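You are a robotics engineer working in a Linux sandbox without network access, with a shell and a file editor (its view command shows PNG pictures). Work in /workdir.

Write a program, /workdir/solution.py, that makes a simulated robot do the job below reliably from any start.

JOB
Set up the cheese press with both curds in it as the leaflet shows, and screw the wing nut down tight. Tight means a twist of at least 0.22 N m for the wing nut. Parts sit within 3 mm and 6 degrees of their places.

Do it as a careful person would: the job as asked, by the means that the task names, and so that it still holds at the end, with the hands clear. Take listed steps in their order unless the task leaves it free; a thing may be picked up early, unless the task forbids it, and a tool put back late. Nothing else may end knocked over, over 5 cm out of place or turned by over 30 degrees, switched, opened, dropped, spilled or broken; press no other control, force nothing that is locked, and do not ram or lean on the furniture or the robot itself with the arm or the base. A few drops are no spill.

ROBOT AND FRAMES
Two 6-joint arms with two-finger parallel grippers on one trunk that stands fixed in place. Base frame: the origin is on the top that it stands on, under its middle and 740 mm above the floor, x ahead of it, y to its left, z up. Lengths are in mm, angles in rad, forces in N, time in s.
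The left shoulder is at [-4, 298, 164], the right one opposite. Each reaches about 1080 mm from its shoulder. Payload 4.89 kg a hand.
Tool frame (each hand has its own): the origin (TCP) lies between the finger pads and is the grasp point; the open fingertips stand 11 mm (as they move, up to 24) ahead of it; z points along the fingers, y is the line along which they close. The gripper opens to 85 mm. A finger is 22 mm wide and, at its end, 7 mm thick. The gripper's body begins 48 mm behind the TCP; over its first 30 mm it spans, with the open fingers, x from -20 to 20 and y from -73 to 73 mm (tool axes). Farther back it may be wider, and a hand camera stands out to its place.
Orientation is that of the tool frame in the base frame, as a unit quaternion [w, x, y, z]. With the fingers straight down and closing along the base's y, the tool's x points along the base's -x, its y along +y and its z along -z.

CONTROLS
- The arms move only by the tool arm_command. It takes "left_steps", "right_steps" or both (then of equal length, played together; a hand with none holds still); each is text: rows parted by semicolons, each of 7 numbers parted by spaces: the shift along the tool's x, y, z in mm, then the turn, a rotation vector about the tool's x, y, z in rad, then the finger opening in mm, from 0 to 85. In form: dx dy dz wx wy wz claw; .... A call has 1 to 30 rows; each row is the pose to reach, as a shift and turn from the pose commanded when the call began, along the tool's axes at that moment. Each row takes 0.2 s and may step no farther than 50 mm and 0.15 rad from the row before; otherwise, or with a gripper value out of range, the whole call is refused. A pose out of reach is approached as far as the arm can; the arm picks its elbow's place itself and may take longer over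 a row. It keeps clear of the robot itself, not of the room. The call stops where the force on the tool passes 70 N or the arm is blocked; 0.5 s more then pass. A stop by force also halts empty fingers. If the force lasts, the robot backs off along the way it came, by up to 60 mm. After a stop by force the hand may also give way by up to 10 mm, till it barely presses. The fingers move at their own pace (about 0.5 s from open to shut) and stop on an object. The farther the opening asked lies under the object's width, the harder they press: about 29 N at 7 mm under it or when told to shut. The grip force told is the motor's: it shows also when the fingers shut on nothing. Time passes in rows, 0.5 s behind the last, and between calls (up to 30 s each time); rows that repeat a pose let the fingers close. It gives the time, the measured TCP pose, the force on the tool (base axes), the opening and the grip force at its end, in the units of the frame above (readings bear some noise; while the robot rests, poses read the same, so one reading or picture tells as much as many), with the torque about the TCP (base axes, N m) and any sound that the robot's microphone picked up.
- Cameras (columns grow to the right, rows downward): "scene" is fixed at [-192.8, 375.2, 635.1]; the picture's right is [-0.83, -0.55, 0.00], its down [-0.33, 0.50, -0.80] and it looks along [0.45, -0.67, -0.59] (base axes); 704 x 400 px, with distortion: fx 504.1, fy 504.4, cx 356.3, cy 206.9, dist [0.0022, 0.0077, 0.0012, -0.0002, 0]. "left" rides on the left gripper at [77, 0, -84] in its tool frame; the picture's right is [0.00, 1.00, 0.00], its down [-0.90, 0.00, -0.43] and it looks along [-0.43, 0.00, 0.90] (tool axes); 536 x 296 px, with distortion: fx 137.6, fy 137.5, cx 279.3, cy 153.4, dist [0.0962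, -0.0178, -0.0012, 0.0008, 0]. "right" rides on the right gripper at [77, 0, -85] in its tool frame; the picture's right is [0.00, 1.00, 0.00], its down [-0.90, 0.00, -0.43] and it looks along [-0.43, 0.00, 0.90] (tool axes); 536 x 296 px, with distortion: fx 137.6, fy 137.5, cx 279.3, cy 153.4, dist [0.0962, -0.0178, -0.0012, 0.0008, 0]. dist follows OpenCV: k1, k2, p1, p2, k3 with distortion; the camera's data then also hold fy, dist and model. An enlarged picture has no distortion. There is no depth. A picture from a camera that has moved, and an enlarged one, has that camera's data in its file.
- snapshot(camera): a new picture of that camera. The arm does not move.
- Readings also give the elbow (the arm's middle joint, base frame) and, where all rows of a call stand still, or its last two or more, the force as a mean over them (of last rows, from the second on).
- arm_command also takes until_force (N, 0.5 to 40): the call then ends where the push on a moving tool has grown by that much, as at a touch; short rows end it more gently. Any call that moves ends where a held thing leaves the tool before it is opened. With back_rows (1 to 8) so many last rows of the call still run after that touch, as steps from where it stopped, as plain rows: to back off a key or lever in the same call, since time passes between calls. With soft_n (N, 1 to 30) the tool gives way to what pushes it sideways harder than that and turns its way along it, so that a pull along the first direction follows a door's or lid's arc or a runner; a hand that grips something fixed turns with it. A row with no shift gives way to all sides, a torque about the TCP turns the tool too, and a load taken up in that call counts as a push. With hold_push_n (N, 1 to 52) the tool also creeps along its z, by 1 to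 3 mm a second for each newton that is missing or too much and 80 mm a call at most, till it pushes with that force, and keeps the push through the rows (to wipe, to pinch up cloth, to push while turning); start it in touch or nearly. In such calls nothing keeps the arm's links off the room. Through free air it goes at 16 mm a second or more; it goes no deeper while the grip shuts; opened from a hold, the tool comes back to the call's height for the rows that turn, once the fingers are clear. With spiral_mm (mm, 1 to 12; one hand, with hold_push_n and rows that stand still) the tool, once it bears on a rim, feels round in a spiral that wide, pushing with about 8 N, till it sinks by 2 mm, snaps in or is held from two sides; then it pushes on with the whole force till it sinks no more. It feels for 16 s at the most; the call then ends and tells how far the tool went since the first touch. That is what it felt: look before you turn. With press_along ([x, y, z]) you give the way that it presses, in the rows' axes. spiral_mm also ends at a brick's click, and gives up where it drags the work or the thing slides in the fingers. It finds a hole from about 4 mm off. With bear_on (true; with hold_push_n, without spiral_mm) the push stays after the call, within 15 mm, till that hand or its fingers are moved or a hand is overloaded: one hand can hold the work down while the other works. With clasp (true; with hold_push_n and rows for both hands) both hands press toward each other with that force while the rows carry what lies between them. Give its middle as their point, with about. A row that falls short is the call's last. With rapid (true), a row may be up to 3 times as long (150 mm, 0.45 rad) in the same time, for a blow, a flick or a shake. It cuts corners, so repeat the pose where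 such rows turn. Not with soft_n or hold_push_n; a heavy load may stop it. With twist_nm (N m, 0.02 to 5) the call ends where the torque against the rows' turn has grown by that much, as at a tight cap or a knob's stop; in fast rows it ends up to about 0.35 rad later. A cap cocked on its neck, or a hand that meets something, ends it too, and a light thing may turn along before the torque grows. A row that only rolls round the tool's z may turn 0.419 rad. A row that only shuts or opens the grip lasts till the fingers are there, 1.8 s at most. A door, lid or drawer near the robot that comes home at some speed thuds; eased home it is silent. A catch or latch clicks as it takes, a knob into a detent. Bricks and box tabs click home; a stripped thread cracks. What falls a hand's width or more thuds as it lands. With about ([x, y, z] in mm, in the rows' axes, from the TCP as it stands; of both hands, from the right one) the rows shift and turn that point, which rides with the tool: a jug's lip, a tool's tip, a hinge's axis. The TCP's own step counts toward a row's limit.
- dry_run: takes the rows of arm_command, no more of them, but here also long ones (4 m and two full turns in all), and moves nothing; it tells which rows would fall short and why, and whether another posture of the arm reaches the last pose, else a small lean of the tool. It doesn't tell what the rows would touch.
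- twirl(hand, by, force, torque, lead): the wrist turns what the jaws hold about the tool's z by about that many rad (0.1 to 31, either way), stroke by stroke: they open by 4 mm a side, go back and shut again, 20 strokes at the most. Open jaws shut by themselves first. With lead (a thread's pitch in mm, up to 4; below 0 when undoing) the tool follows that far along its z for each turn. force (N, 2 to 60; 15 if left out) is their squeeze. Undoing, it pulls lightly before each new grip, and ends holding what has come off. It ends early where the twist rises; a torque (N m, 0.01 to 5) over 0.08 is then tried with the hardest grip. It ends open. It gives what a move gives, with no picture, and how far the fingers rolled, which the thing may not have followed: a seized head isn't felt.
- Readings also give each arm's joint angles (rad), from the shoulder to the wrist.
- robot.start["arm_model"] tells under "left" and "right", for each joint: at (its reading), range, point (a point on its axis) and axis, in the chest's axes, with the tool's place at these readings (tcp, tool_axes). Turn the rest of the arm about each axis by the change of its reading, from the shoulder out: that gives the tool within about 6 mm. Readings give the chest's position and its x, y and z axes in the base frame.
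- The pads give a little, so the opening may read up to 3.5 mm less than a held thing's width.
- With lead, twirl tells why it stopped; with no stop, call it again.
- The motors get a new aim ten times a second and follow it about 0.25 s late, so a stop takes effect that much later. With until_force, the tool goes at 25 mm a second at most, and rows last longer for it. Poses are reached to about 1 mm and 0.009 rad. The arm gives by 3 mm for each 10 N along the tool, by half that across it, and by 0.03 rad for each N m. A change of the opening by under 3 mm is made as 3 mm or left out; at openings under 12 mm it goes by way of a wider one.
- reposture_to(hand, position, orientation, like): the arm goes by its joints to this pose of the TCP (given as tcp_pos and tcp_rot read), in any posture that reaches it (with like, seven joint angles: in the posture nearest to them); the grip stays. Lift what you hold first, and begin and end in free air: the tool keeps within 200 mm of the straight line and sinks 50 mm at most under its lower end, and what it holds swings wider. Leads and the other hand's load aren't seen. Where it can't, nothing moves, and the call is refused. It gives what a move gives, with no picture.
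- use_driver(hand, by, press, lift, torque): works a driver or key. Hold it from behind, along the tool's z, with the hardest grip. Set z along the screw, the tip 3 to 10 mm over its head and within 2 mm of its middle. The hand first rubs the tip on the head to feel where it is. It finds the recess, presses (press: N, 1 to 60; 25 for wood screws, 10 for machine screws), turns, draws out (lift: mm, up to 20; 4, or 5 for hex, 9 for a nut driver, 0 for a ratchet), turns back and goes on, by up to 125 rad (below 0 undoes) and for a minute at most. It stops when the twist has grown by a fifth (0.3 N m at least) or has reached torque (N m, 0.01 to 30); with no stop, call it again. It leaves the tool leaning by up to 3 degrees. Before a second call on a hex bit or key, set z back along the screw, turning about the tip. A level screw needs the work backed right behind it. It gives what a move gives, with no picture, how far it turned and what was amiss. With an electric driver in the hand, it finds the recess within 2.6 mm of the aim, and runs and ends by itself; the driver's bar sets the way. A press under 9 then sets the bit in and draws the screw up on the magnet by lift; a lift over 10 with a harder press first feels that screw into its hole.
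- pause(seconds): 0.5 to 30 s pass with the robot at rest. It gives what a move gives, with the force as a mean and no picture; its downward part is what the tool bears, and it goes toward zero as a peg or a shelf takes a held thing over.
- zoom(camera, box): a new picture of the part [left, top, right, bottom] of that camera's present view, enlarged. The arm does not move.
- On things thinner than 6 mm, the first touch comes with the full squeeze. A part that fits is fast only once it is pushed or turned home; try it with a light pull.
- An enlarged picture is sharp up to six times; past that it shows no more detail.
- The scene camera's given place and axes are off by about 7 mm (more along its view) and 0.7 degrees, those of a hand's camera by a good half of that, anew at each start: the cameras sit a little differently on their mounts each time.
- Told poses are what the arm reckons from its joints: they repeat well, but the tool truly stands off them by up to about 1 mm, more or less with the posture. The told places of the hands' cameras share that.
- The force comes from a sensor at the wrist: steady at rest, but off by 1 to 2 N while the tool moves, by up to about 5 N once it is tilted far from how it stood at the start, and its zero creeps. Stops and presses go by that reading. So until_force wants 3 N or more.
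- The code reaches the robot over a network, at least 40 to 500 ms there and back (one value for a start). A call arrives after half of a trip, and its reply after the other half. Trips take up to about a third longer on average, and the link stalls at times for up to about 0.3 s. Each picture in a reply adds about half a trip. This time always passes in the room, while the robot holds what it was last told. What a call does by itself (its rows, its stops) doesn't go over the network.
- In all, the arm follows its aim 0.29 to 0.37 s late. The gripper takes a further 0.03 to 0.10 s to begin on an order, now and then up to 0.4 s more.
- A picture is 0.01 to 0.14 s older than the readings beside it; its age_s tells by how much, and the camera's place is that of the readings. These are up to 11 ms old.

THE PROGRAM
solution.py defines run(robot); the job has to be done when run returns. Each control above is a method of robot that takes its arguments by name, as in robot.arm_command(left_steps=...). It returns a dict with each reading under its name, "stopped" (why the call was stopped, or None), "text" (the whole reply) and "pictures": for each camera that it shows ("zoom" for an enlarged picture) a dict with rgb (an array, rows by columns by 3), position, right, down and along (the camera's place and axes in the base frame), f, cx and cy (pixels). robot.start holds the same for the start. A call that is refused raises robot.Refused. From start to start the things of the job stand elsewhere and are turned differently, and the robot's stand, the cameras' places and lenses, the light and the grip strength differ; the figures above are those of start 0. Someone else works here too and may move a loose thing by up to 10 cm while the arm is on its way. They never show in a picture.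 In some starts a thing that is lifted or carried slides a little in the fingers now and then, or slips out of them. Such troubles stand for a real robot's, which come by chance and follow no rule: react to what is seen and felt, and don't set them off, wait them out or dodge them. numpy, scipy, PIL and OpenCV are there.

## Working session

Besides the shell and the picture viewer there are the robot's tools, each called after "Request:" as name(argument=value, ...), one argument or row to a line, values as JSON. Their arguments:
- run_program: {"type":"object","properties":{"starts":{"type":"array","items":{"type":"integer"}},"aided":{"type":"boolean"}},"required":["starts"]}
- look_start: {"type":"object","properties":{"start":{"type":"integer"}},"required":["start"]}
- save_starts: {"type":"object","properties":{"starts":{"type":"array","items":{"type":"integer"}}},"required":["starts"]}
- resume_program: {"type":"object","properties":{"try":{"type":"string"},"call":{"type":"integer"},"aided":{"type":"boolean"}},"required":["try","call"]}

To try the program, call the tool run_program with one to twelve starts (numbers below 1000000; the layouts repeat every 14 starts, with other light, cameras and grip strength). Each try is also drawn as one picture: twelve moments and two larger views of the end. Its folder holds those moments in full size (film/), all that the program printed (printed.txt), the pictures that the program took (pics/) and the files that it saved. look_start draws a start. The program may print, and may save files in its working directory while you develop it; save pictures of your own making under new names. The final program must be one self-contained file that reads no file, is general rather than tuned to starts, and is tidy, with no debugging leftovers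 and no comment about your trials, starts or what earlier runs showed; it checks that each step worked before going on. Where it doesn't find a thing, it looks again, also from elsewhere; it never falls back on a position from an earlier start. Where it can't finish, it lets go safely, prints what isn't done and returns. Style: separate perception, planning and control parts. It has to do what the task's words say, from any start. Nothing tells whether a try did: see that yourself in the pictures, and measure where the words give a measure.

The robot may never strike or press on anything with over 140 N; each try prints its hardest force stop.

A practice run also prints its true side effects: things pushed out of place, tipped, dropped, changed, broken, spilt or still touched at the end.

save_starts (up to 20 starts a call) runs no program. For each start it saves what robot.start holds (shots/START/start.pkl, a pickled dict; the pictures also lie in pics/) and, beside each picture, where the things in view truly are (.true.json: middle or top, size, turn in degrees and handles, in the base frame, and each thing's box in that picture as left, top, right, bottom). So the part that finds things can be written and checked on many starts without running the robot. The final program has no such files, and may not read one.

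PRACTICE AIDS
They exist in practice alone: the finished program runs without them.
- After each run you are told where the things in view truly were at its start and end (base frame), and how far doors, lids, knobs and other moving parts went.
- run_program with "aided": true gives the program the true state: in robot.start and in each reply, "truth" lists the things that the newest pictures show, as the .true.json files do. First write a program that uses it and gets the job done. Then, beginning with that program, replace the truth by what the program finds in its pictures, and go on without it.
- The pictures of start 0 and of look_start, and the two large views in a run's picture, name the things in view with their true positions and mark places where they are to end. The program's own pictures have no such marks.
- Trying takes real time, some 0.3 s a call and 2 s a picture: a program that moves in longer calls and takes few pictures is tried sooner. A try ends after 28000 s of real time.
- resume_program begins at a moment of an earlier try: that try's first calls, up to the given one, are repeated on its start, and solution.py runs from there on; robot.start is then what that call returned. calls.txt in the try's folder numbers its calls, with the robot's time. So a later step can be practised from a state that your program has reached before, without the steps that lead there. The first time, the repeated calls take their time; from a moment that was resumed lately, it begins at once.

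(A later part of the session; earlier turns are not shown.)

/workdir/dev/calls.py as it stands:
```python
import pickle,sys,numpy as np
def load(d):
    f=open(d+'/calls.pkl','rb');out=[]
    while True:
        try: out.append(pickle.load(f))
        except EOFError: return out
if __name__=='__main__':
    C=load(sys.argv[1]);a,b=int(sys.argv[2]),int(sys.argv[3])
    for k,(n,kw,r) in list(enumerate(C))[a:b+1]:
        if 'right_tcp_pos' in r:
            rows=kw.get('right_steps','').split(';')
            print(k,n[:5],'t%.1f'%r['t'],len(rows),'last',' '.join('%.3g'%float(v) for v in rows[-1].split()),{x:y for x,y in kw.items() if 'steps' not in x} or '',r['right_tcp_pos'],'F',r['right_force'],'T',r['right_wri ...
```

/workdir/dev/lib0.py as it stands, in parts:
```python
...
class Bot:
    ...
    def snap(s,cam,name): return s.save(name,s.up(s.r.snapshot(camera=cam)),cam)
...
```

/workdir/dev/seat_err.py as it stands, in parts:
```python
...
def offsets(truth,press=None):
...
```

View /workdir/dev/a.png

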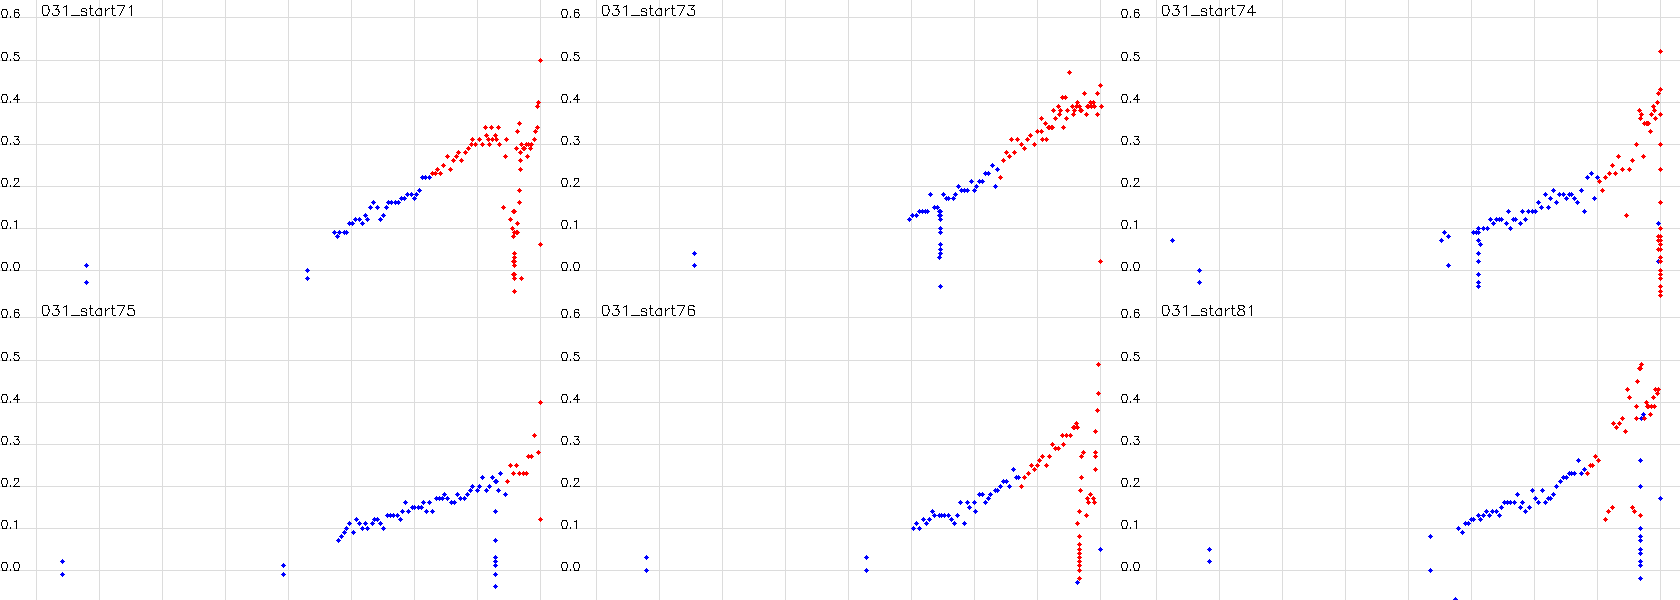

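```bash
cd /workdir/dev; cat > u11.py <<'EOF'
import sys,re,numpy as np
from calls import load
from seat_err import offsets
np.set_printoptions(precision=1,suppress=True,sign=' ',floatmode='fixed')
A={}
for d in sys.argv[1:]:
    C=load(d);L=open(d+'/log.txt').read().splitlines()
    marks=[int(l[2:].split(']')[0]) for l in L if 'built' in l]
    if len(marks)<11: continue
    press=None;last={};snap=[];yaw={}
    for k,(n,kw,r) in enumerate(C):
        o,press=offsets(r.get('truth') or [],press);last.update(o)
        for t in r.get('truth') or []: yaw[t['name']]=t['yaw']
        if k in(marks[4],marks[6],marks[7],marks[10],len(C)-1):
            a=np.radians(press['yaw']);u=np.array([np.cos(a),np.sin(a)]);u*=np.sign(u[1]);v=np.array([-u[1],u[0]])
            snap.append({key:np.array([x@u,x@v])*(key[1] or 1) for key,x in last.items()});snap[-1]['y']=[(yaw[n]-press['yaw']+90)%180-90 for n in('whey pan','crossbar')]
    print(d[-2:],*['%s'%np.array([s['mould',side][1] for s in snap]) for side in(1,-1)],'pan',[s['y'][0] for s in snap],'bar',[s['y'][1] for s in snap[2:]])
    for side in(1,-1):
        for n in('mould','curd'): A.setdefault(n,[]).append([s[n,side] for s in snap])
        A.setdefault('follower',[]).append([s['follower',side] for s in snap[1:]])
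for n,v in A.items(): v=np.array(v);print(n,'radial,ccw mean',*v.mean(0),'std',*v.std(0))
EOF
python3 u11.py ../runs/031_start{71,73,74,75,76,79,81} ../runs/028_start{58,61,64,66,70}; python3 - <<'EOF'
from calls import load
import glob
for d in sorted(glob.glob('../runs/031_*')):
    S=set()
    for k,(n,kw,r) in enumerate(load(d)):
        for key in r:
            if 'sound' in key or 'heard' in key: S.add((k,str(r[key])[:40]))
    print(d[-2:],sorted(S)[:12])
EOF
grep -v "\] find\|^   t=\|\] held" ../runs/031_start72/log.txt | awk -F'[#\\]]' '$2>=379 && $2<=456' | cut -c1-200 | sed 's/stock.*wing/wing/'; ls ../runs/031_start72 | grep nut
```

```text
71 [ 0.3  0.3  0.3  0.3  0.4] [-0.5 -0.1 -0.1 -0.1 -1.4] pan [0.0, 0.0, 0.0, 0.0, 0.0] bar [0.0, 0.0, -2.0]
73 [ 1.5  1.5  1.5  1.5  1.5] [ 1.4  1.4  1.4  0.4  0.4] pan [1.0, 1.0, 1.0, 1.0, 0.0] bar [1.0, 0.0, 1.0]
74 [ 0.4  0.4  0.4  0.4  0.2] [ 0.4  0.4  0.4  0.4 -0.7] pan [0.0, 0.0, 0.0, 0.0, 0.0] bar [0.0, 0.0, -2.0]
75 [-0.1  1.1  1.1  1.1 -0.1] [-0.1 -1.1 -1.1 -1.1 -1.9] pan [0.0, 0.0, 0.0, 0.0, -1.0] bar [0.0, 0.0, -1.0]
76 [ 0.8  0.8  0.8  0.8 -0.2] [ 0.8  0.8  0.8  0.8 -1.2] pan [1.0, 1.0, 1.0, 0.0, 0.0] bar [0.0, 0.0, -2.0]
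79 [-0.4 -0.4 -0.4  0.5  0.4] [-0.4 -0.4 -0.4 -1.4 -0.6] pan [0.0, 0.0, 0.0, 0.0, 0.0] bar [0.0, 0.0, -1.0]
81 [ 0.4  0.4  0.4  1.4  0.3] [-0.6 -0.6 -0.6 -0.6 -0.7] pan [0.0, 0.0, 0.0, 0.0, 0.0] bar [0.0, 0.0, -1.0]
58 [ 0.0  0.0  0.0  0.3  0.0] [-0.6 -0.6 -0.6 -0.6 -1.6] pan [0.0, 0.0, 0.0, 0.0, 0.0] bar [0.0, 0.0, -2.0]
61 [ 0.1  0.1  0.1  0.1  0.1] [ 0.1  0.1  0.1  0.1 -1.1] pan [0.0, 0.0, 0.0, 0.0, 0.0] bar [0.0, 0.0, 0.0]
64 [-0.5 -0.5 -0.5 -0.5 -0.5] [ 1.4  1.4  1.4  1.4  1.5] pan [0.0, 0.0, 0.0, 0.0, 0.0] bar [0.0, 0.0, 0.0]
66 [-1.1 -0.2 -0.2 -0.2 -1.1] [ 1.8  1.0  1.0  1.0  0.1] pan [0.0, 0.0, 0.0, 0.0, 0.0] bar [0.0, 0.0, -2.0]
70 [-1.4 -1.4 -1.4 -1.4 -0.5] [ 0.6  0.6  0.6  0.6  0.4] pan [0.0, 0.0, 0.0, 0.0, 0.0] bar [0.0, 0.0, 0.0]
mould radial,ccw mean [ 0.1  0.2] [ 0.2  0.2] [ 0.2  0.2] [ 0.3  0.2] [ 0.3 -0.3] std [ 0.6  0.8] [ 0.6  0.8] [ 0.6  0.8] [ 0.5  0.8] [ 0.6  0.8]
curd radial,ccw mean [ 0.4 -0.2] [ 0.6 -0.3] [ 0.6 -0.3] [ 0.6 -0.3] [ 0.6 -0.8] std [ 1.0  1.2] [ 1.0  1.2] [ 1.0  1.2] [ 1.0  1.3] [ 1.0  1.3]
follower radial,ccw mean [ 0.5  0.0] [ 0.6  0.1] [ 0.5  0.1] [ 0.5 -0.7] std [ 0.9  1.1] [ 0.8  1.0] [ 0.8  1.0] [ 0.9  1.2]
71 []
72 []
73 []
74 []
75 []
76 []
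77 []
78 [(175, 'thud')]
79 [(412, 'thud')]
80 []
81 []
82 []
[#379] trouble
[#409] stock [('press base', [387.0, -188.0, 90.0], 0), ('whey pan', [386.0, -187.0, 32.0], 0), ('cheese mould', [400.0, -137.0, 59.0], 0), ('cheese mould', [372.0, -238.0, 59.0], 0), ('curd', [400.0,
[#409] grasp wing nut Hold(width=43.2, opening=58, point=(0, 0, 11.5), bite=0, cost=5, heading=1.5707963267948966) 114.59 9.86 False
[#413] refit wing nut 2 [ 0.28 -1.17  0.46] 3.92 122.92 0.70
[#416] no grip [0.36 0.97 0.48] 35.60 0.10
[#418] trouble
[#447] stock [('press base', [387.0, -188.0, 90.0], 0), ('whey pan', [386.0, -187.0, 32.0], 0), ('cheese mould', [400.0, -138.0, 59.0], 0), ('cheese mould', [372.0, -238.0, 59.0], 0), ('curd', [400.0,
[#447] grasp wing nut Hold(width=43.2, opening=58, point=(0, 0, 11.5), bite=0, cost=5, heading=1.2707963267948965) 68.75 8.87 False
[#451] refit wing nut 2 [ 1.18 -0.41 -1.66] -0.46 90.82 0.64
[#454] no grip [ 0.12  0.12 -0.19] 35.60 0.10
[#456] trouble
v372_refit_nut.jpg
v372_refit_nut.pkl
v376_load_nut.jpg
v376_load_nut.pkl
v378_load_nut.jpg
v378_load_nut.pkl
v413_refit_nut.jpg
v413_refit_nut.pkl
v451_refit_nut.jpg
v451_refit_nut.pkl
v489_refit_nut.jpg
v489_refit_nut.pkl
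v527_refit_nut.jpg
v527_refit_nut.pkl
v565_refit_nut.jpg
v565_refit_nut.pkl
```

```bash
cd /workdir; ls; ls runs | tail -20; wc -l src/*.py; cat solution.py
```

```text
dev
pics
runs
shots
solution.py
src
start0
028_start64
028_start65
028_start66
028_start67
028_start68
028_start70
029_start63
030_start63
031_start71
031_start72
031_start73
031_start74
031_start75
031_start76
031_start77
031_start78
031_start79
031_start80
031_start81
031_start82
   322 src/s0_geometry.py
   238 src/s1a_fit.py
   225 src/s1b_scan.py
   102 src/s2a_arm.py
   339 src/s2b_plan.py
   161 src/s3_control.py
   626 src/s4_job.py
  2013 total
import sys,os; sys.path.insert(0,'/workdir/dev')
from stress import *
def run(robot):
    n=int(os.getcwd().split('start')[-1]);sets={77:(MOULD,SPRING,WASHER),78:(CURD,NUT),79:(FOLLOWER,WASHER),80:(MOULD,NUT),81:(CURD,SPRING),82:(FOLLOWER,NUT)}
    stress(robot,sets.get(n,()),n)
```

```bash
cd /workdir; cat src/s0_geometry.py src/s1a_fit.py
```

```text
"""Assemble the cheese press as its leaflet shows and screw the wing nut tight.

The right hand does the work and looks with its own camera; the left one stands aside.
Lengths are in mm and angles in rad. A pose is a 4 x 4 matrix in the base frame.

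    GEOMETRY    poses and the shapes of the kit and the hand
    PERCEPTION  finding the parts and fitting their outlines to pictures
    PLANNING    arm kinematics, clearances, grasps and paths
    CONTROL     moving, gripping, feeling and taking pictures
    THE JOB     the leaflet's steps, each with its check
"""
import collections
import contextlib
import copy
import functools
import itertools
from dataclasses import dataclass, field, replace

import cv2
import numpy as np
from scipy import ndimage
from scipy.spatial import cKDTree
from scipy.spatial.transform import Rotation

# ======================================================================================
# GEOMETRY
# ======================================================================================

PI = np.pi
X, Y, Z = np.eye(3)


def shift(x=0.0, y=0.0, z=0.0):
    pose = np.eye(4)
    pose[:3, 3] = x, y, z
    return pose


def turn(rotation_vector):
    pose = np.eye(4)
    pose[:3, :3] = cv2.Rodrigues(np.array(rotation_vector, float))[0]
    return pose


def placed(position, yaw=0.0):
    return shift(*position) @ turn(Z * yaw)


def inverse(pose):
    result = np.eye(4)
    result[:3, :3] = pose[:3, :3].T
    result[:3, 3] = -pose[:3, :3].T @ pose[:3, 3]
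    return result


def apply(pose, points):
    return np.asarray(points, float) @ pose[:3, :3].T + pose[:3, 3]


def rotation_of(pose):
    return Rotation.from_matrix(pose[:3, :3]).as_rotvec()


def yaw_of(pose):
    return np.arctan2(pose[1, 0], pose[0, 0])


def lean_of(pose):
    """The angle between the pose's z and the vertical."""
    return np.arccos(np.clip(pose[2, 2], -1, 1))


def wrapped(angle, period=2 * PI):
    return (angle + period / 2) % period - period / 2


def length(vectors):
    return np.linalg.norm(vectors, axis=-1)


def unit(vectors):
    return vectors / (length(vectors)[..., None] + 1e-12)


def flat_gap(pose, other):
    return length(pose[:2, 3] - other[:2, 3])


def between(start, end, share):
    """The pose at that share of the straight way from start to end."""
    pose = start @ turn(rotation_of(inverse(start) @ end) * share)
    pose[:3, 3] = start[:3, 3] + share * (end[:3, 3] - start[:3, 3])
    return pose


def tool_down(position, heading, tilt=0.0):
    """A hand that points down, with its camera looking toward heading; tilt raises that look."""
    return placed(position, heading) @ turn(Y * (PI - tilt))


class Solid:
    """A union of boxes (x0, x1, y0, y1, z0, z1) and upright tubes (x, y, bore, radius, z0, z1)."""

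    def __init__(self, boxes=(), tubes=()):
        boxes = np.sort(np.array(boxes, float).reshape(-1, 3, 2), axis=2)
        self.low, self.high = boxes[..., 0], boxes[..., 1]
        self.tubes = np.array(tubes, float).reshape(-1, 6)
        around = [[(x - r, x + r), (y - r, y + r), (z0, z1)] for x, y, _, r, z0, z1 in self.tubes]
        self.corners = np.array([corner for box in [*boxes, *around] for corner in itertools.product(*box)])
        self.bounds = self.corners.min(axis=0), self.corners.max(axis=0)

    def distance(self, points):
        """How far each point lies outside; below zero inside."""
        points = points[:, None]
        over = np.maximum(self.low - points, points - self.high)
        x, y, bore, radius, z0, z1 = self.tubes.T
        radial = np.hypot(points[..., 0] - x, points[..., 1] - y)
        ring = np.stack([np.maximum(radial - radius, np.where(bore > 0, bore - radial, -radius)),
                         np.maximum(z0 - points[..., 2], points[..., 2] - z1)], axis=-1)
        gaps = [length(np.maximum(d, 0)) + np.minimum(d.max(axis=-1), 0) for d in (over, ring)]
        return np.hstack(gaps).min(axis=1)

    def hides(self, points, eye, grow):
        """Whether the solid, grown by that much, stands between each point and the eye."""
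        points = points[:, None]
        ray = eye - points + 1e-7
        a, b = (self.low - grow - points) / ray, (self.high + grow - points) / ray
        enter, leave = np.minimum(a, b).max(axis=-1), np.maximum(a, b).min(axis=-1)
        hidden = (np.maximum(enter, 0) < np.minimum(leave, 1)).any(axis=1)

        x, y, bore, radius, z0, z1 = self.tubes.T
        a, b = (z0 - grow - points[..., 2]) / ray[..., 2], (z1 + grow - points[..., 2]) / ray[..., 2]
        dx, dy = points[..., 0] - x, points[..., 1] - y
        square = ray[..., 0] ** 2 + ray[..., 1] ** 2
        nearest = -(dx * ray[..., 0] + dy * ray[..., 1]) / square
        miss = (dx ** 2 + dy ** 2) / square - nearest ** 2
        outer = np.sqrt(np.maximum((radius + grow) ** 2 / square - miss, 0))
        inner = np.sqrt(np.maximum(np.where(bore > 0, bore - grow, 0) ** 2 / square - miss, 0))
        enter = np.maximum(np.maximum(np.minimum(a, b), nearest - outer), 0)
        leave = np.minimum(np.minimum(np.maximum(a, b), nearest + outer), 1)
        through_bore = (nearest - inner <= enter) & (leave <= nearest + inner)
        return hidden | ((enter < leave) & ~through_bore).any(axis=1)

    def surface(self, spacing):
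        def span(a, b):
            return np.linspace(a, b, int(np.ceil((b - a) / spacing)) + 1)

        points = []
        for low, high in zip(self.low, self.high):
            grid = np.stack(np.meshgrid(*map(span, low, high)), axis=-1).reshape(-1, 3)
            points.append(grid[((grid == low) | (grid == high)).any(axis=1)])
        for x, y, bore, radius, z0, z1 in self.tubes:
            for r, z in itertools.product(span(bore, radius), span(z0, z1)):
                if r == radius or z in (z0, z1):
                    points.append(ring(r, z, x, y, count=int(2 * PI * r / spacing) + 3)[0])
        return np.vstack(points)


def ring(radius, z, x=0.0, y=0.0, count=None):
    """Points and tangents along a level circle."""
    angle = np.linspace(0, 2 * PI, count or int(np.clip(2.5 * radius, 24, 56)), endpoint=False)
    cos, sin, zero = np.cos(angle), np.sin(angle), np.zeros_like(angle)
    return np.c_[x + radius * cos, y + radius * sin, z + zero], np.c_[-sin, cos, zero]


def line(start, end, count=None):
    start, end = np.array(start, float), np.array(end, float)
    count = count or int(np.clip(1.6 * np.sqrt(length(end - start)), 3, 24))
    share = (np.arange(count)[:, None] + 0.5) / count
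    return start + share * (end - start), np.tile(unit(end - start), (count, 1))


def rectangle(half_x, half_y, z):
    corners = [(half_x, half_y, z), (-half_x, half_y, z), (-half_x, -half_y, z), (half_x, -half_y, z)]
    return [line(corners[k - 1], corners[k]) for k in range(4)]


def block(half_x, half_y, z0, z1):
    uprights = [line((sx * half_x, sy * half_y, z0), (sx * half_x, sy * half_y, z1))
                for sx in (-1, 1) for sy in (-1, 1)]
    return rectangle(half_x, half_y, z0) + rectangle(half_x, half_y, z1) + uprights


class Shape:
    """A part in its own frame: it stands on z = 0 and its long side lies along x.

    edges are its sharp edges, posts its upright cylinders (radius, z0, z1), whose outline depends
    on the eye. It looks the same again after a turn by period; 0 means that it is round. A
    reversible part is the same upside down.
    """

    def __init__(self, name, solid, edges, posts=(), period=0.0, reversible=False):
        self.name, self.solid, self.posts, self.period, self.reversible = name, solid, posts, period, reversible
        self.points = np.vstack([points for points, _ in edges])
        self.tangents = np.vstack([tangents for _, tangents in edges])
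        self.cloud = solid.surface(5.0)
        self.height = self.cloud[:, 2].max()
        self.radius = length(self.cloud[:, :2]).max()
        self.scale = np.ones(3)

    def squeezed(self, width):
        """The same shape, with its outline pressed to that width along y."""
        shape = copy.copy(self)
        shape.scale = np.array([1, width / (2 * self.radius), 1])
        return shape

    def guises(self, pose):
        """All poses that put the shape where this one does."""
        if not self.period and lean_of(pose) > 0.02:
            pose = pose @ turn(Z * np.arctan2(pose[2, 1], pose[2, 0]))
        flips = [np.eye(4), shift(z=self.height) @ turn(Y * PI)][:1 + self.reversible]
        return [pose @ flip @ turn(Z * spin) for flip in flips
                for spin in np.arange(0, 2 * PI - 0.01, self.period or PI / 12)]

    def outline(self, eye):
        """The edge points and their tangents that an eye at that place sees."""
        edges, eye = [(self.points, self.tangents)], eye / self.scale
        bearing, away = np.arctan2(eye[1], eye[0]), length(eye[:2])
        for radius, z0, z1 in self.posts:
            if away > 1.2 * radius:
                for side in bearing + np.array([-1, 1]) * np.arccos(radius / away):
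                    x, y = radius * np.cos(side), radius * np.sin(side)
                    edges.append(line((x, y, z0), (x, y, z1), int(3 * np.sqrt(z1 - z0))))
        points, tangents = (np.vstack(column) for column in zip(*edges))
        seen = ~self.solid.hides(points, eye, -0.12)
        return points[seen] * self.scale, unit(tangents[seen] * self.scale)


def wing_edges():
    profile = [(9, 2.2), (15.3, 5), (21.8, 13.5), (21.2, 19.5), (18.5, 22), (13, 22), (9, 13)]
    return [line((end * x0, side, z0), (end * x1, side, z1))
            for end in (-1, 1) for side in (-2.4, 2.4)
            for (x0, z0), (x1, z1) in zip(profile, profile[1:])]


BOARD_TOP, RAIL_TOP, ROD_TOP, ROD_RADIUS, PITCH = 24.0, 30.0, 180.0, 4.0, 1.25
PAN_FLOOR, MOULD_FLOOR, SEAT_OFFSET, FOLLOWER_SHOULDER = 4.0, 3.0, 52.0, 44.0

PRESS = Shape("press base",
              Solid([(-110, 110, -55, 55, 0, BOARD_TOP), (-70, 70, 43, 51, BOARD_TOP, RAIL_TOP),
                     (-70, 70, -51, -43, BOARD_TOP, RAIL_TOP)], [(0, 0, 0, ROD_RADIUS, BOARD_TOP, ROD_TOP - 1)]),
              block(110, 55, 0, BOARD_TOP) + [ring(3.05, ROD_TOP)]
              + [line((-70, y, RAIL_TOP), (70, y, RAIL_TOP)) for y in (-51, -43, 43, 51)],
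              [(ROD_RADIUS, BOARD_TOP + 8, ROD_TOP - 2)], PI)
ROD_END = Shape("rod", Solid(tubes=[(0, 0, 0, ROD_RADIUS, -40, -1.8), (0, 0, 0, 3.05, -2, 0)]),
                [ring(3.05, 0, count=32), ring(ROD_RADIUS, -1.8, count=32)], [(ROD_RADIUS, -40, -2)])
PAN = Shape("whey pan",
            Solid([(-94, 94, -42, 42, 0, PAN_FLOOR), (-94, 94, 40, 42, 0, 16), (-94, 94, -42, -40, 0, 16),
                   (92, 94, -42, 42, 0, 16), (-94, -92, -42, 42, 0, 16)],
                  [(side * SEAT_OFFSET, 0, 34.5, 36.5, 0, 10) for side in (-1, 1)]),
            block(94, 42, 0, 16) + rectangle(92, 40, 16) + [ring(4.75, PAN_FLOOR, count=32)]
            + [ring(radius, 10, side * SEAT_OFFSET, count=32) for side in (-1, 1) for radius in (34.5, 36.5)],
            period=PI)
MOULD = Shape("cheese mould", Solid(tubes=[(0, 0, 29.5, 32.5, 0, 62), (0, 0, 0, 32.5, 0, MOULD_FLOOR)]),
              [ring(32.5, 62), ring(29.5, 62), ring(32.5, 0)], [(32.5, 0, 62)])
CURD = Shape("curd", Solid(tubes=[(0, 0, 0, 27.4, 4, 38), (0, 0, 0, 24.4, 0, 42)]),
             [ring(24.4, 42), ring(27.4, 38), ring(27.4, 4), ring(24.4, 0)], [(27.4, 4, 38)], reversible=True)
FOLLOWER = Shape("follower",
                 Solid(tubes=[(0, 0, 0, 28.5, 0, 10), (0, 0, 0, 11, 10, FOLLOWER_SHOULDER),
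                              (0, 0, 0, 3.9, FOLLOWER_SHOULDER, 51), (0, 0, 0, 2.3, 51, 54)]),
                 [ring(28.5, 0), ring(28.5, 10), ring(11, 10), ring(11, FOLLOWER_SHOULDER), ring(2.3, 54, count=10)],
                 [(11, 10, FOLLOWER_SHOULDER), (3.9, FOLLOWER_SHOULDER, 50)])
BAR = Shape("crossbar", Solid([(-80, 80, -15, 15, 0, 16)]),
            block(80, 15, 0, 16) + [ring(4.7, 16)] + [ring(5.3, 16, side * SEAT_OFFSET) for side in (-1, 1)],
            period=PI, reversible=True)
SPRING = Shape("spring", Solid(tubes=[(0, 0, 6.2, 9.4, 1, 29), (0, 0, 7.3, 8.3, 0, 30)]),
               [ring(9.4, 29), ring(6.2, 29), ring(9.4, 1), ring(6.2, 1)], [(9.4, 1, 29)], reversible=True)
WASHER = Shape("washer", Solid(tubes=[(0, 0, 4.5, 14, 0, 4)]),
               [ring(14, 4, count=48), ring(4.5, 4), ring(14, 0)], reversible=True)
NUT = Shape("wing nut",
            Solid([(end * x0, end * x1, -2.3, 2.3, z0, z1) for end in (-1, 1)
                   for x0, x1, z0, z1 in ((8, 15, 5, 13), (13, 21, 13, 21.7), (10.5, 18, 9, 17))],
                  [(0, 0, 4.2, 9, 0, 11)]),
            [ring(9, 11, count=36), ring(4.2, 11), ring(9, 0)] + wing_edges(), [(9, 0, 11)], PI)
PEG_BLOCK = Shape("peg block", Solid([(-50, 50, -22, 22, 0, 10)]), block(50, 22, 0, 10), period=PI)
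SLATE = Shape("slate", Solid([(-78, 78, -36, 36, 0, 8)]), block(78, 36, 0, 8), period=PI)

OPEN = 85.0


def finger_reach(opening):
    """How far the fingertips stand ahead of the TCP: they swing on links as they close."""
    return np.sqrt(57.15 ** 2 - (opening / 2 - 4.9) ** 2) - 32.3


@functools.lru_cache(maxsize=None)
def gripper(opening):
    """Solids in the tool frame: the fingertips, the rest of the hand, and what the camera sees of it."""
    half, tip = opening / 2, finger_reach(opening)

    def pairs(*finger):
        return [(-x, x, side * max(half + y0, 0), side * min(half + y1, 73), z0, z1)
                for side in (-1, 1) for x, y0, y1, z0, z1 in finger]

    tips = pairs((11, 0, 7, tip - 38, tip), (7.5, 7, 13, tip - 40, tip - 6))
    links = pairs((15, 0, 16, tip - 50, tip - 38), (15, 0, 33, tip - 62, tip - 44), (20, -8, 42, -62, tip - 61))
    body = [(-20, 20, -73, 73, -100, -52), (-59, -30, -20, 20, -125, -82),
            (62, 102, -20, 20, -122, -82), (30, 70, -12, 12, -125, -104)]
    return Solid(tips), Solid(links + body, [(0, 0, 0, 39, -160, -98)]), Solid(tips + links + body[:1])


@dataclass(eq=False)
class Part:
    shape: Shape
    pose: np.ndarray
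    match: float = 0.0   # the share of its outline that the last pictures showed where it is thought to be

    @property
    def middle(self):
        return apply(self.pose, Z * self.shape.height / 2)

    @property
    def cloud(self):
        return apply(self.pose, self.shape.cloud)

    @property
    def screen(self):
        return self.shape.solid, self.pose

    @property
    def underside(self):
        return self.cloud[:, 2].min()


# ======================================================================================
# PERCEPTION
# ======================================================================================

def camera_pose(picture):
    """The camera's pose as the robot tells it."""
    u, _, v = np.linalg.svd(np.array([picture[key] for key in ("right", "down", "along")]).T)
    pose = shift(*picture["position"])
    pose[:3, :3] = u @ v
    return pose


@dataclass
class Mount:
    """How the camera truly sits, relative to its told pose."""
    error: np.ndarray = field(default_factory=lambda: np.eye(4))


class View:
    """A picture without distortion.

    What is known to stand in its way is given as screens, (solid, pose) pairs, and as balls.
    """

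    def __init__(self, picture, mount, screens=(), balls=None):
        self.rgb, self.told, self.mount = picture["rgb"], camera_pose(picture), mount
        self.focal, self.centre = picture["f"], np.array([picture["cx"], picture["cy"]]) - 0.5
        self.screens = list(screens)
        self.open = np.zeros(self.rgb.shape[:2], np.uint8)
        self.open[3:-3, 3:-3] = 1
        if balls:
            self.cover(*balls)
        smooth = cv2.GaussianBlur(self.rgb.astype(np.float32), (0, 0), 0.9)
        red, green, blue = np.log(smooth + 4).transpose(2, 0, 1)
        self.tints = np.dstack([red - green, blue - green, green])
        channels = smooth @ np.array([[0.4, 0.4, 0.4], [1, -1, 0], [0.35, 0.35, -0.7]], np.float32).T
        level = cv2.GaussianBlur(channels[..., 0], (0, 0), 5)[..., None] + 30
        self.slopes = [cv2.Sobel(channels, -1, dx, 1 - dx) / (8 * level) for dx in (1, 0)]
        self.grain = float(np.percentile(np.hypot(*map(length, self.slopes)), 35))

    @property
    def camera(self):
        return self.told @ self.mount.error

    @property
    def eye(self):
        return self.camera[:3, 3]

    def project(self, points):
        local = apply(inverse(self.camera), points)
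        return local[..., :2] / np.maximum(local[..., 2:], 1) * self.focal + self.centre

    def rays(self, pixels):
        flat = (np.asarray(pixels, float) - self.centre) / self.focal
        return np.concatenate([flat, np.ones_like(flat[..., :1])], axis=-1) @ self.camera[:3, :3].T

    def cover(self, centres, radii):
        height, width = self.open.shape
        rays = unit(self.rays(np.dstack(np.meshgrid(np.arange(1.5, width, 4), np.arange(1.5, height, 4)))))
        offsets = centres - self.eye
        clear = (rays @ offsets.T < np.sqrt(np.maximum(length(offsets) ** 2 - radii ** 2, 0))).all(axis=2)
        self.open &= np.kron(clear, np.ones((4, 4), np.uint8))[:height, :width]

    def sample(self, points):
        """The pixels (rows, columns) at which the points show, and whether they do."""
        pixels = np.rint(self.project(points)).astype(int).clip(0, np.array(self.open.shape[::-1]) - 1)
        index = pixels[..., 1], pixels[..., 0]
        return index, self.open[index] > 0

    def sees(self, points, screens=()):
        return self.sample(points)[1] & ~hidden(points, self.eye, [*self.screens, *screens])

    def edges(self, pixels, normals, reach):
        """Offsets (px) and weights of the clearest edges that cross each normal."""
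        steps = np.arange(-reach, reach + 0.1, 0.5)
        grid = (pixels[:, None] + steps[:, None] * normals[:, None]).astype(np.float32)
        dx, dy = (cv2.remap(slope, grid[..., 0], grid[..., 1], cv2.INTER_CUBIC) for slope in self.slopes)
        nx, ny = normals.T[..., None, None]
        across, along = length(dx * nx + dy * ny), length(dy * nx - dx * ny)
        before, middle, after = across[:, :-2], across[:, 1:-1], across[:, 2:]
        clear = np.maximum(middle - 1.5 * along[:, 1:-1] - self.grain, 0)
        weight = np.where((middle > before) & (middle >= after), clear / (clear + 0.006 + self.grain), 0)
        offset = steps[1:-1] + 0.25 * (after - before) / np.maximum(2 * middle - before - after, 1e-9)
        best = np.argsort(-weight, axis=1)[:, :8]
        return np.take_along_axis(offset, best, 1).clip(-reach, reach), np.take_along_axis(weight, best, 1)


def hidden(points, eye, screens, grow=1.0):
    """Which points lie behind one of the (solid, pose) pairs."""
    result = np.zeros(len(points), bool)
    for solid, pose in screens:
        back = inverse(pose)
        result |= solid.hides(apply(back, points), apply(back, eye), grow)
    return result


class Trace:
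    """A shape's outline in a view and the edges found near it, measured in mm across the line of sight."""

    def __init__(self, shape, pose, view, screens, reach):
        points, tangents = shape.outline(apply(inverse(pose), view.eye))
        points, tangents = apply(pose, points), tangents @ pose[:3, :3].T
        seen = view.sees(points, screens)
        self.points, tangents = points[seen], tangents[seen]
        if not seen.any():
            return
        camera = view.camera
        pixels = view.project(self.points)
        normals = unit(view.project(self.points + 0.1 * tangents) - pixels) @ np.array([[0, 1], [-1, 0]])
        self.pixel = apply(inverse(camera), self.points)[:, 2] / view.focal
        recede = -(normals * (pixels - view.centre)).sum(axis=1) / view.focal
        self.gradient = np.c_[normals, recede] @ camera[:3, :3].T
        offsets, self.weights = view.edges(pixels, normals, int(np.clip(reach / self.pixel.min(), 5, 90)))
        self.offsets = offsets * self.pixel[:, None]

    def jacobian(self, frame):
        """How the outline moves with shifts along the frame's axes and turns about them."""
        return np.hstack([self.gradient @ frame[:3, :3],
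                          np.cross(self.points - frame[:3, 3], self.gradient) @ frame[:3, :3]])


class Evidence:
    """Several traces as one problem, linear in the unknowns."""

    def __init__(self, traces, jacobians):
        self.jacobian = np.vstack(jacobians)
        self.offsets, self.weights = (np.vstack([getattr(t, key) for t in traces]) for key in ("offsets", "weights"))
        self.sigma = np.hypot(0.9 * np.concatenate([t.pixel for t in traces]), 0.15)

    def agreement(self, change, widen=1.0):
        misses = self.offsets - (self.jacobian @ change)[:, None]
        return self.weights * np.exp(-0.5 * (misses / (widen * self.sigma[:, None])) ** 2)

    def search(self, slack):
        """The best change within the slack, by a swarm that draws together."""
        random = np.random.default_rng(0)
        rows = np.arange(len(self.sigma))
        scatter = length(self.jacobian * slack)
        bins = np.linspace(-4, 4, 241)
        swarm = random.normal(size=(2500, len(slack))) * 1.2
        for spread in (0.3, 0.2, 0.13, 0.08, 0.05, 0.03, 0.02):
            width = np.hypot(self.sigma, 0.7 * spread * scatter)
            span = scatter + self.sigma
            misses = self.offsets[:, None] - (bins * span[:, None])[..., None]
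            table = (self.weights[:, None] * np.exp(-0.5 * (misses / width[:, None, None]) ** 2)).max(axis=2)
            cells = np.rint(((swarm * slack) @ self.jacobian.T / span + 4) * 30).astype(int).clip(0, 240)
            score = table[rows, cells].mean(axis=1) - 0.004 * (swarm ** 2).sum(axis=1)
            best = swarm[np.argsort(-score)[:30]]
            swarm = np.vstack([best, np.repeat(best, 25, axis=0) + random.normal(size=(750, len(slack))) * spread])
        return best[0] * slack

    def settle(self, slack, done):
        """The change that brings the outline onto its nearest edges; done is the change made so far."""
        change = np.zeros(len(slack))
        scaled = self.jacobian * slack
        for widen in (2.0, 1.6, 1.3, 1.0, 1.0):
            agreement = self.agreement(change, widen)
            nearest = agreement.argmax(axis=1)[:, None]
            weight = np.take_along_axis(agreement, nearest, 1)[:, 0] / self.sigma ** 2 / 3
            target = np.take_along_axis(self.offsets, nearest, 1)[:, 0]
            change = slack * np.linalg.solve(scaled.T * weight @ scaled + np.eye(len(slack)),
                                             scaled.T * weight @ target - done / np.maximum(slack, 1e-9))
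        return change


def nudged(pose, frame, change):
    return frame @ shift(*change[:3]) @ turn(change[3:]) @ inverse(frame) @ pose


def spun(part, angle):
    """The part's pose after a turn about the vertical through its middle."""
    return nudged(part.pose, shift(*part.middle), np.r_[0, 0, 0, Z * angle])


def fit(shape, pose, views, slack, frame=None, screens=()):
    """Fit a shape's outline to the views, starting at pose.

    slack tells how far it may shift along and turn about the axes of frame (by default the base's
    axes at the part's middle). Returns the pose and the share of the outline that lies on edges.
    """
    slack, done = np.array(slack, float), np.zeros(6)
    if frame is None:
        frame = shift(*apply(pose, Z * shape.height / 2))
    wide = 3 * (length(slack[:3]) + length(slack[3:]) * shape.radius / 2)
    for reach in (wide, 2.0, 1.0, 1.0):
        traces = [t for t in (Trace(shape, pose, view, screens, reach) for view in views) if len(t.points)]
        if sum(len(t.points) for t in traces) < 20:
            return pose, 0.0
        evidence = Evidence(traces, [t.jacobian(frame) for t in traces])
        change = evidence.search(slack) if reach is wide else evidence.settle(slack, done)
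        pose, done = nudged(pose, frame, change), done + change
    return pose, float(evidence.agreement(change, 1.3).max(axis=1).mean())


def best_fit(shape, guesses, *arguments, **options):
    return max((fit(shape, guess, *arguments, **options) for guess in guesses), key=lambda found: found[1])


def calibrate(mount, sightings):
    """Correct the camera's mount so that parts fit in all their views at once.

    sightings are (part, its views, its slack). The parts' poses are corrected too. Returns the fit's quality.
    """
    slack = np.concatenate([[4, 4, 4, 0.007, 0.007, 0.007], *(own for _, _, own in sightings)])
    done = np.zeros(len(slack))
    for round_ in range(6):
        traces, jacobians = [], []
        for k, (part, views, _) in enumerate(sightings, 1):
            for view in views:
                seen = part.pose
                if round_ < 2:
                    loose = np.array([4, 4, 2, 0, 0, 0.02 * bool(part.shape.period)]) / (1 + 2 * round_)
                    seen, quality = fit(part.shape, seen, [view], loose)
                    if quality < 0.35:
                        continue
                trace = Trace(part.shape, seen, view, (), 1.5)
                if len(trace.points) < 20:
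                    continue
                jacobian = np.zeros((len(trace.points), len(slack)))
                jacobian[:, :6] = -trace.jacobian(view.camera)
                jacobian[:, 6 * k:6 * k + 6] = trace.jacobian(shift(*part.pose[:3, 3]))
                if round_ < 2:
                    moved = trace.points - apply(part.pose @ inverse(seen), trace.points)
                    trace.offsets = np.tile((moved * trace.gradient).sum(axis=1)[:, None], trace.offsets.shape[1])
                    trace.pixel = trace.pixel + 3.0 / (1 + 4 * round_)
                traces.append(trace)
                jacobians.append(jacobian)
        if not traces:
            return 0.0
        evidence = Evidence(traces, jacobians)
        change = evidence.settle(slack, done)
        done += change
        mount.error = mount.error @ shift(*change[:3]) @ turn(change[3:6])
        for k, (part, _, _) in enumerate(sightings, 1):
            part.pose = nudged(part.pose, shift(*part.pose[:3, 3]), change[6 * k:6 * k + 6])
    return float(evidence.agreement(change, 1.3).max(axis=1).mean())
```

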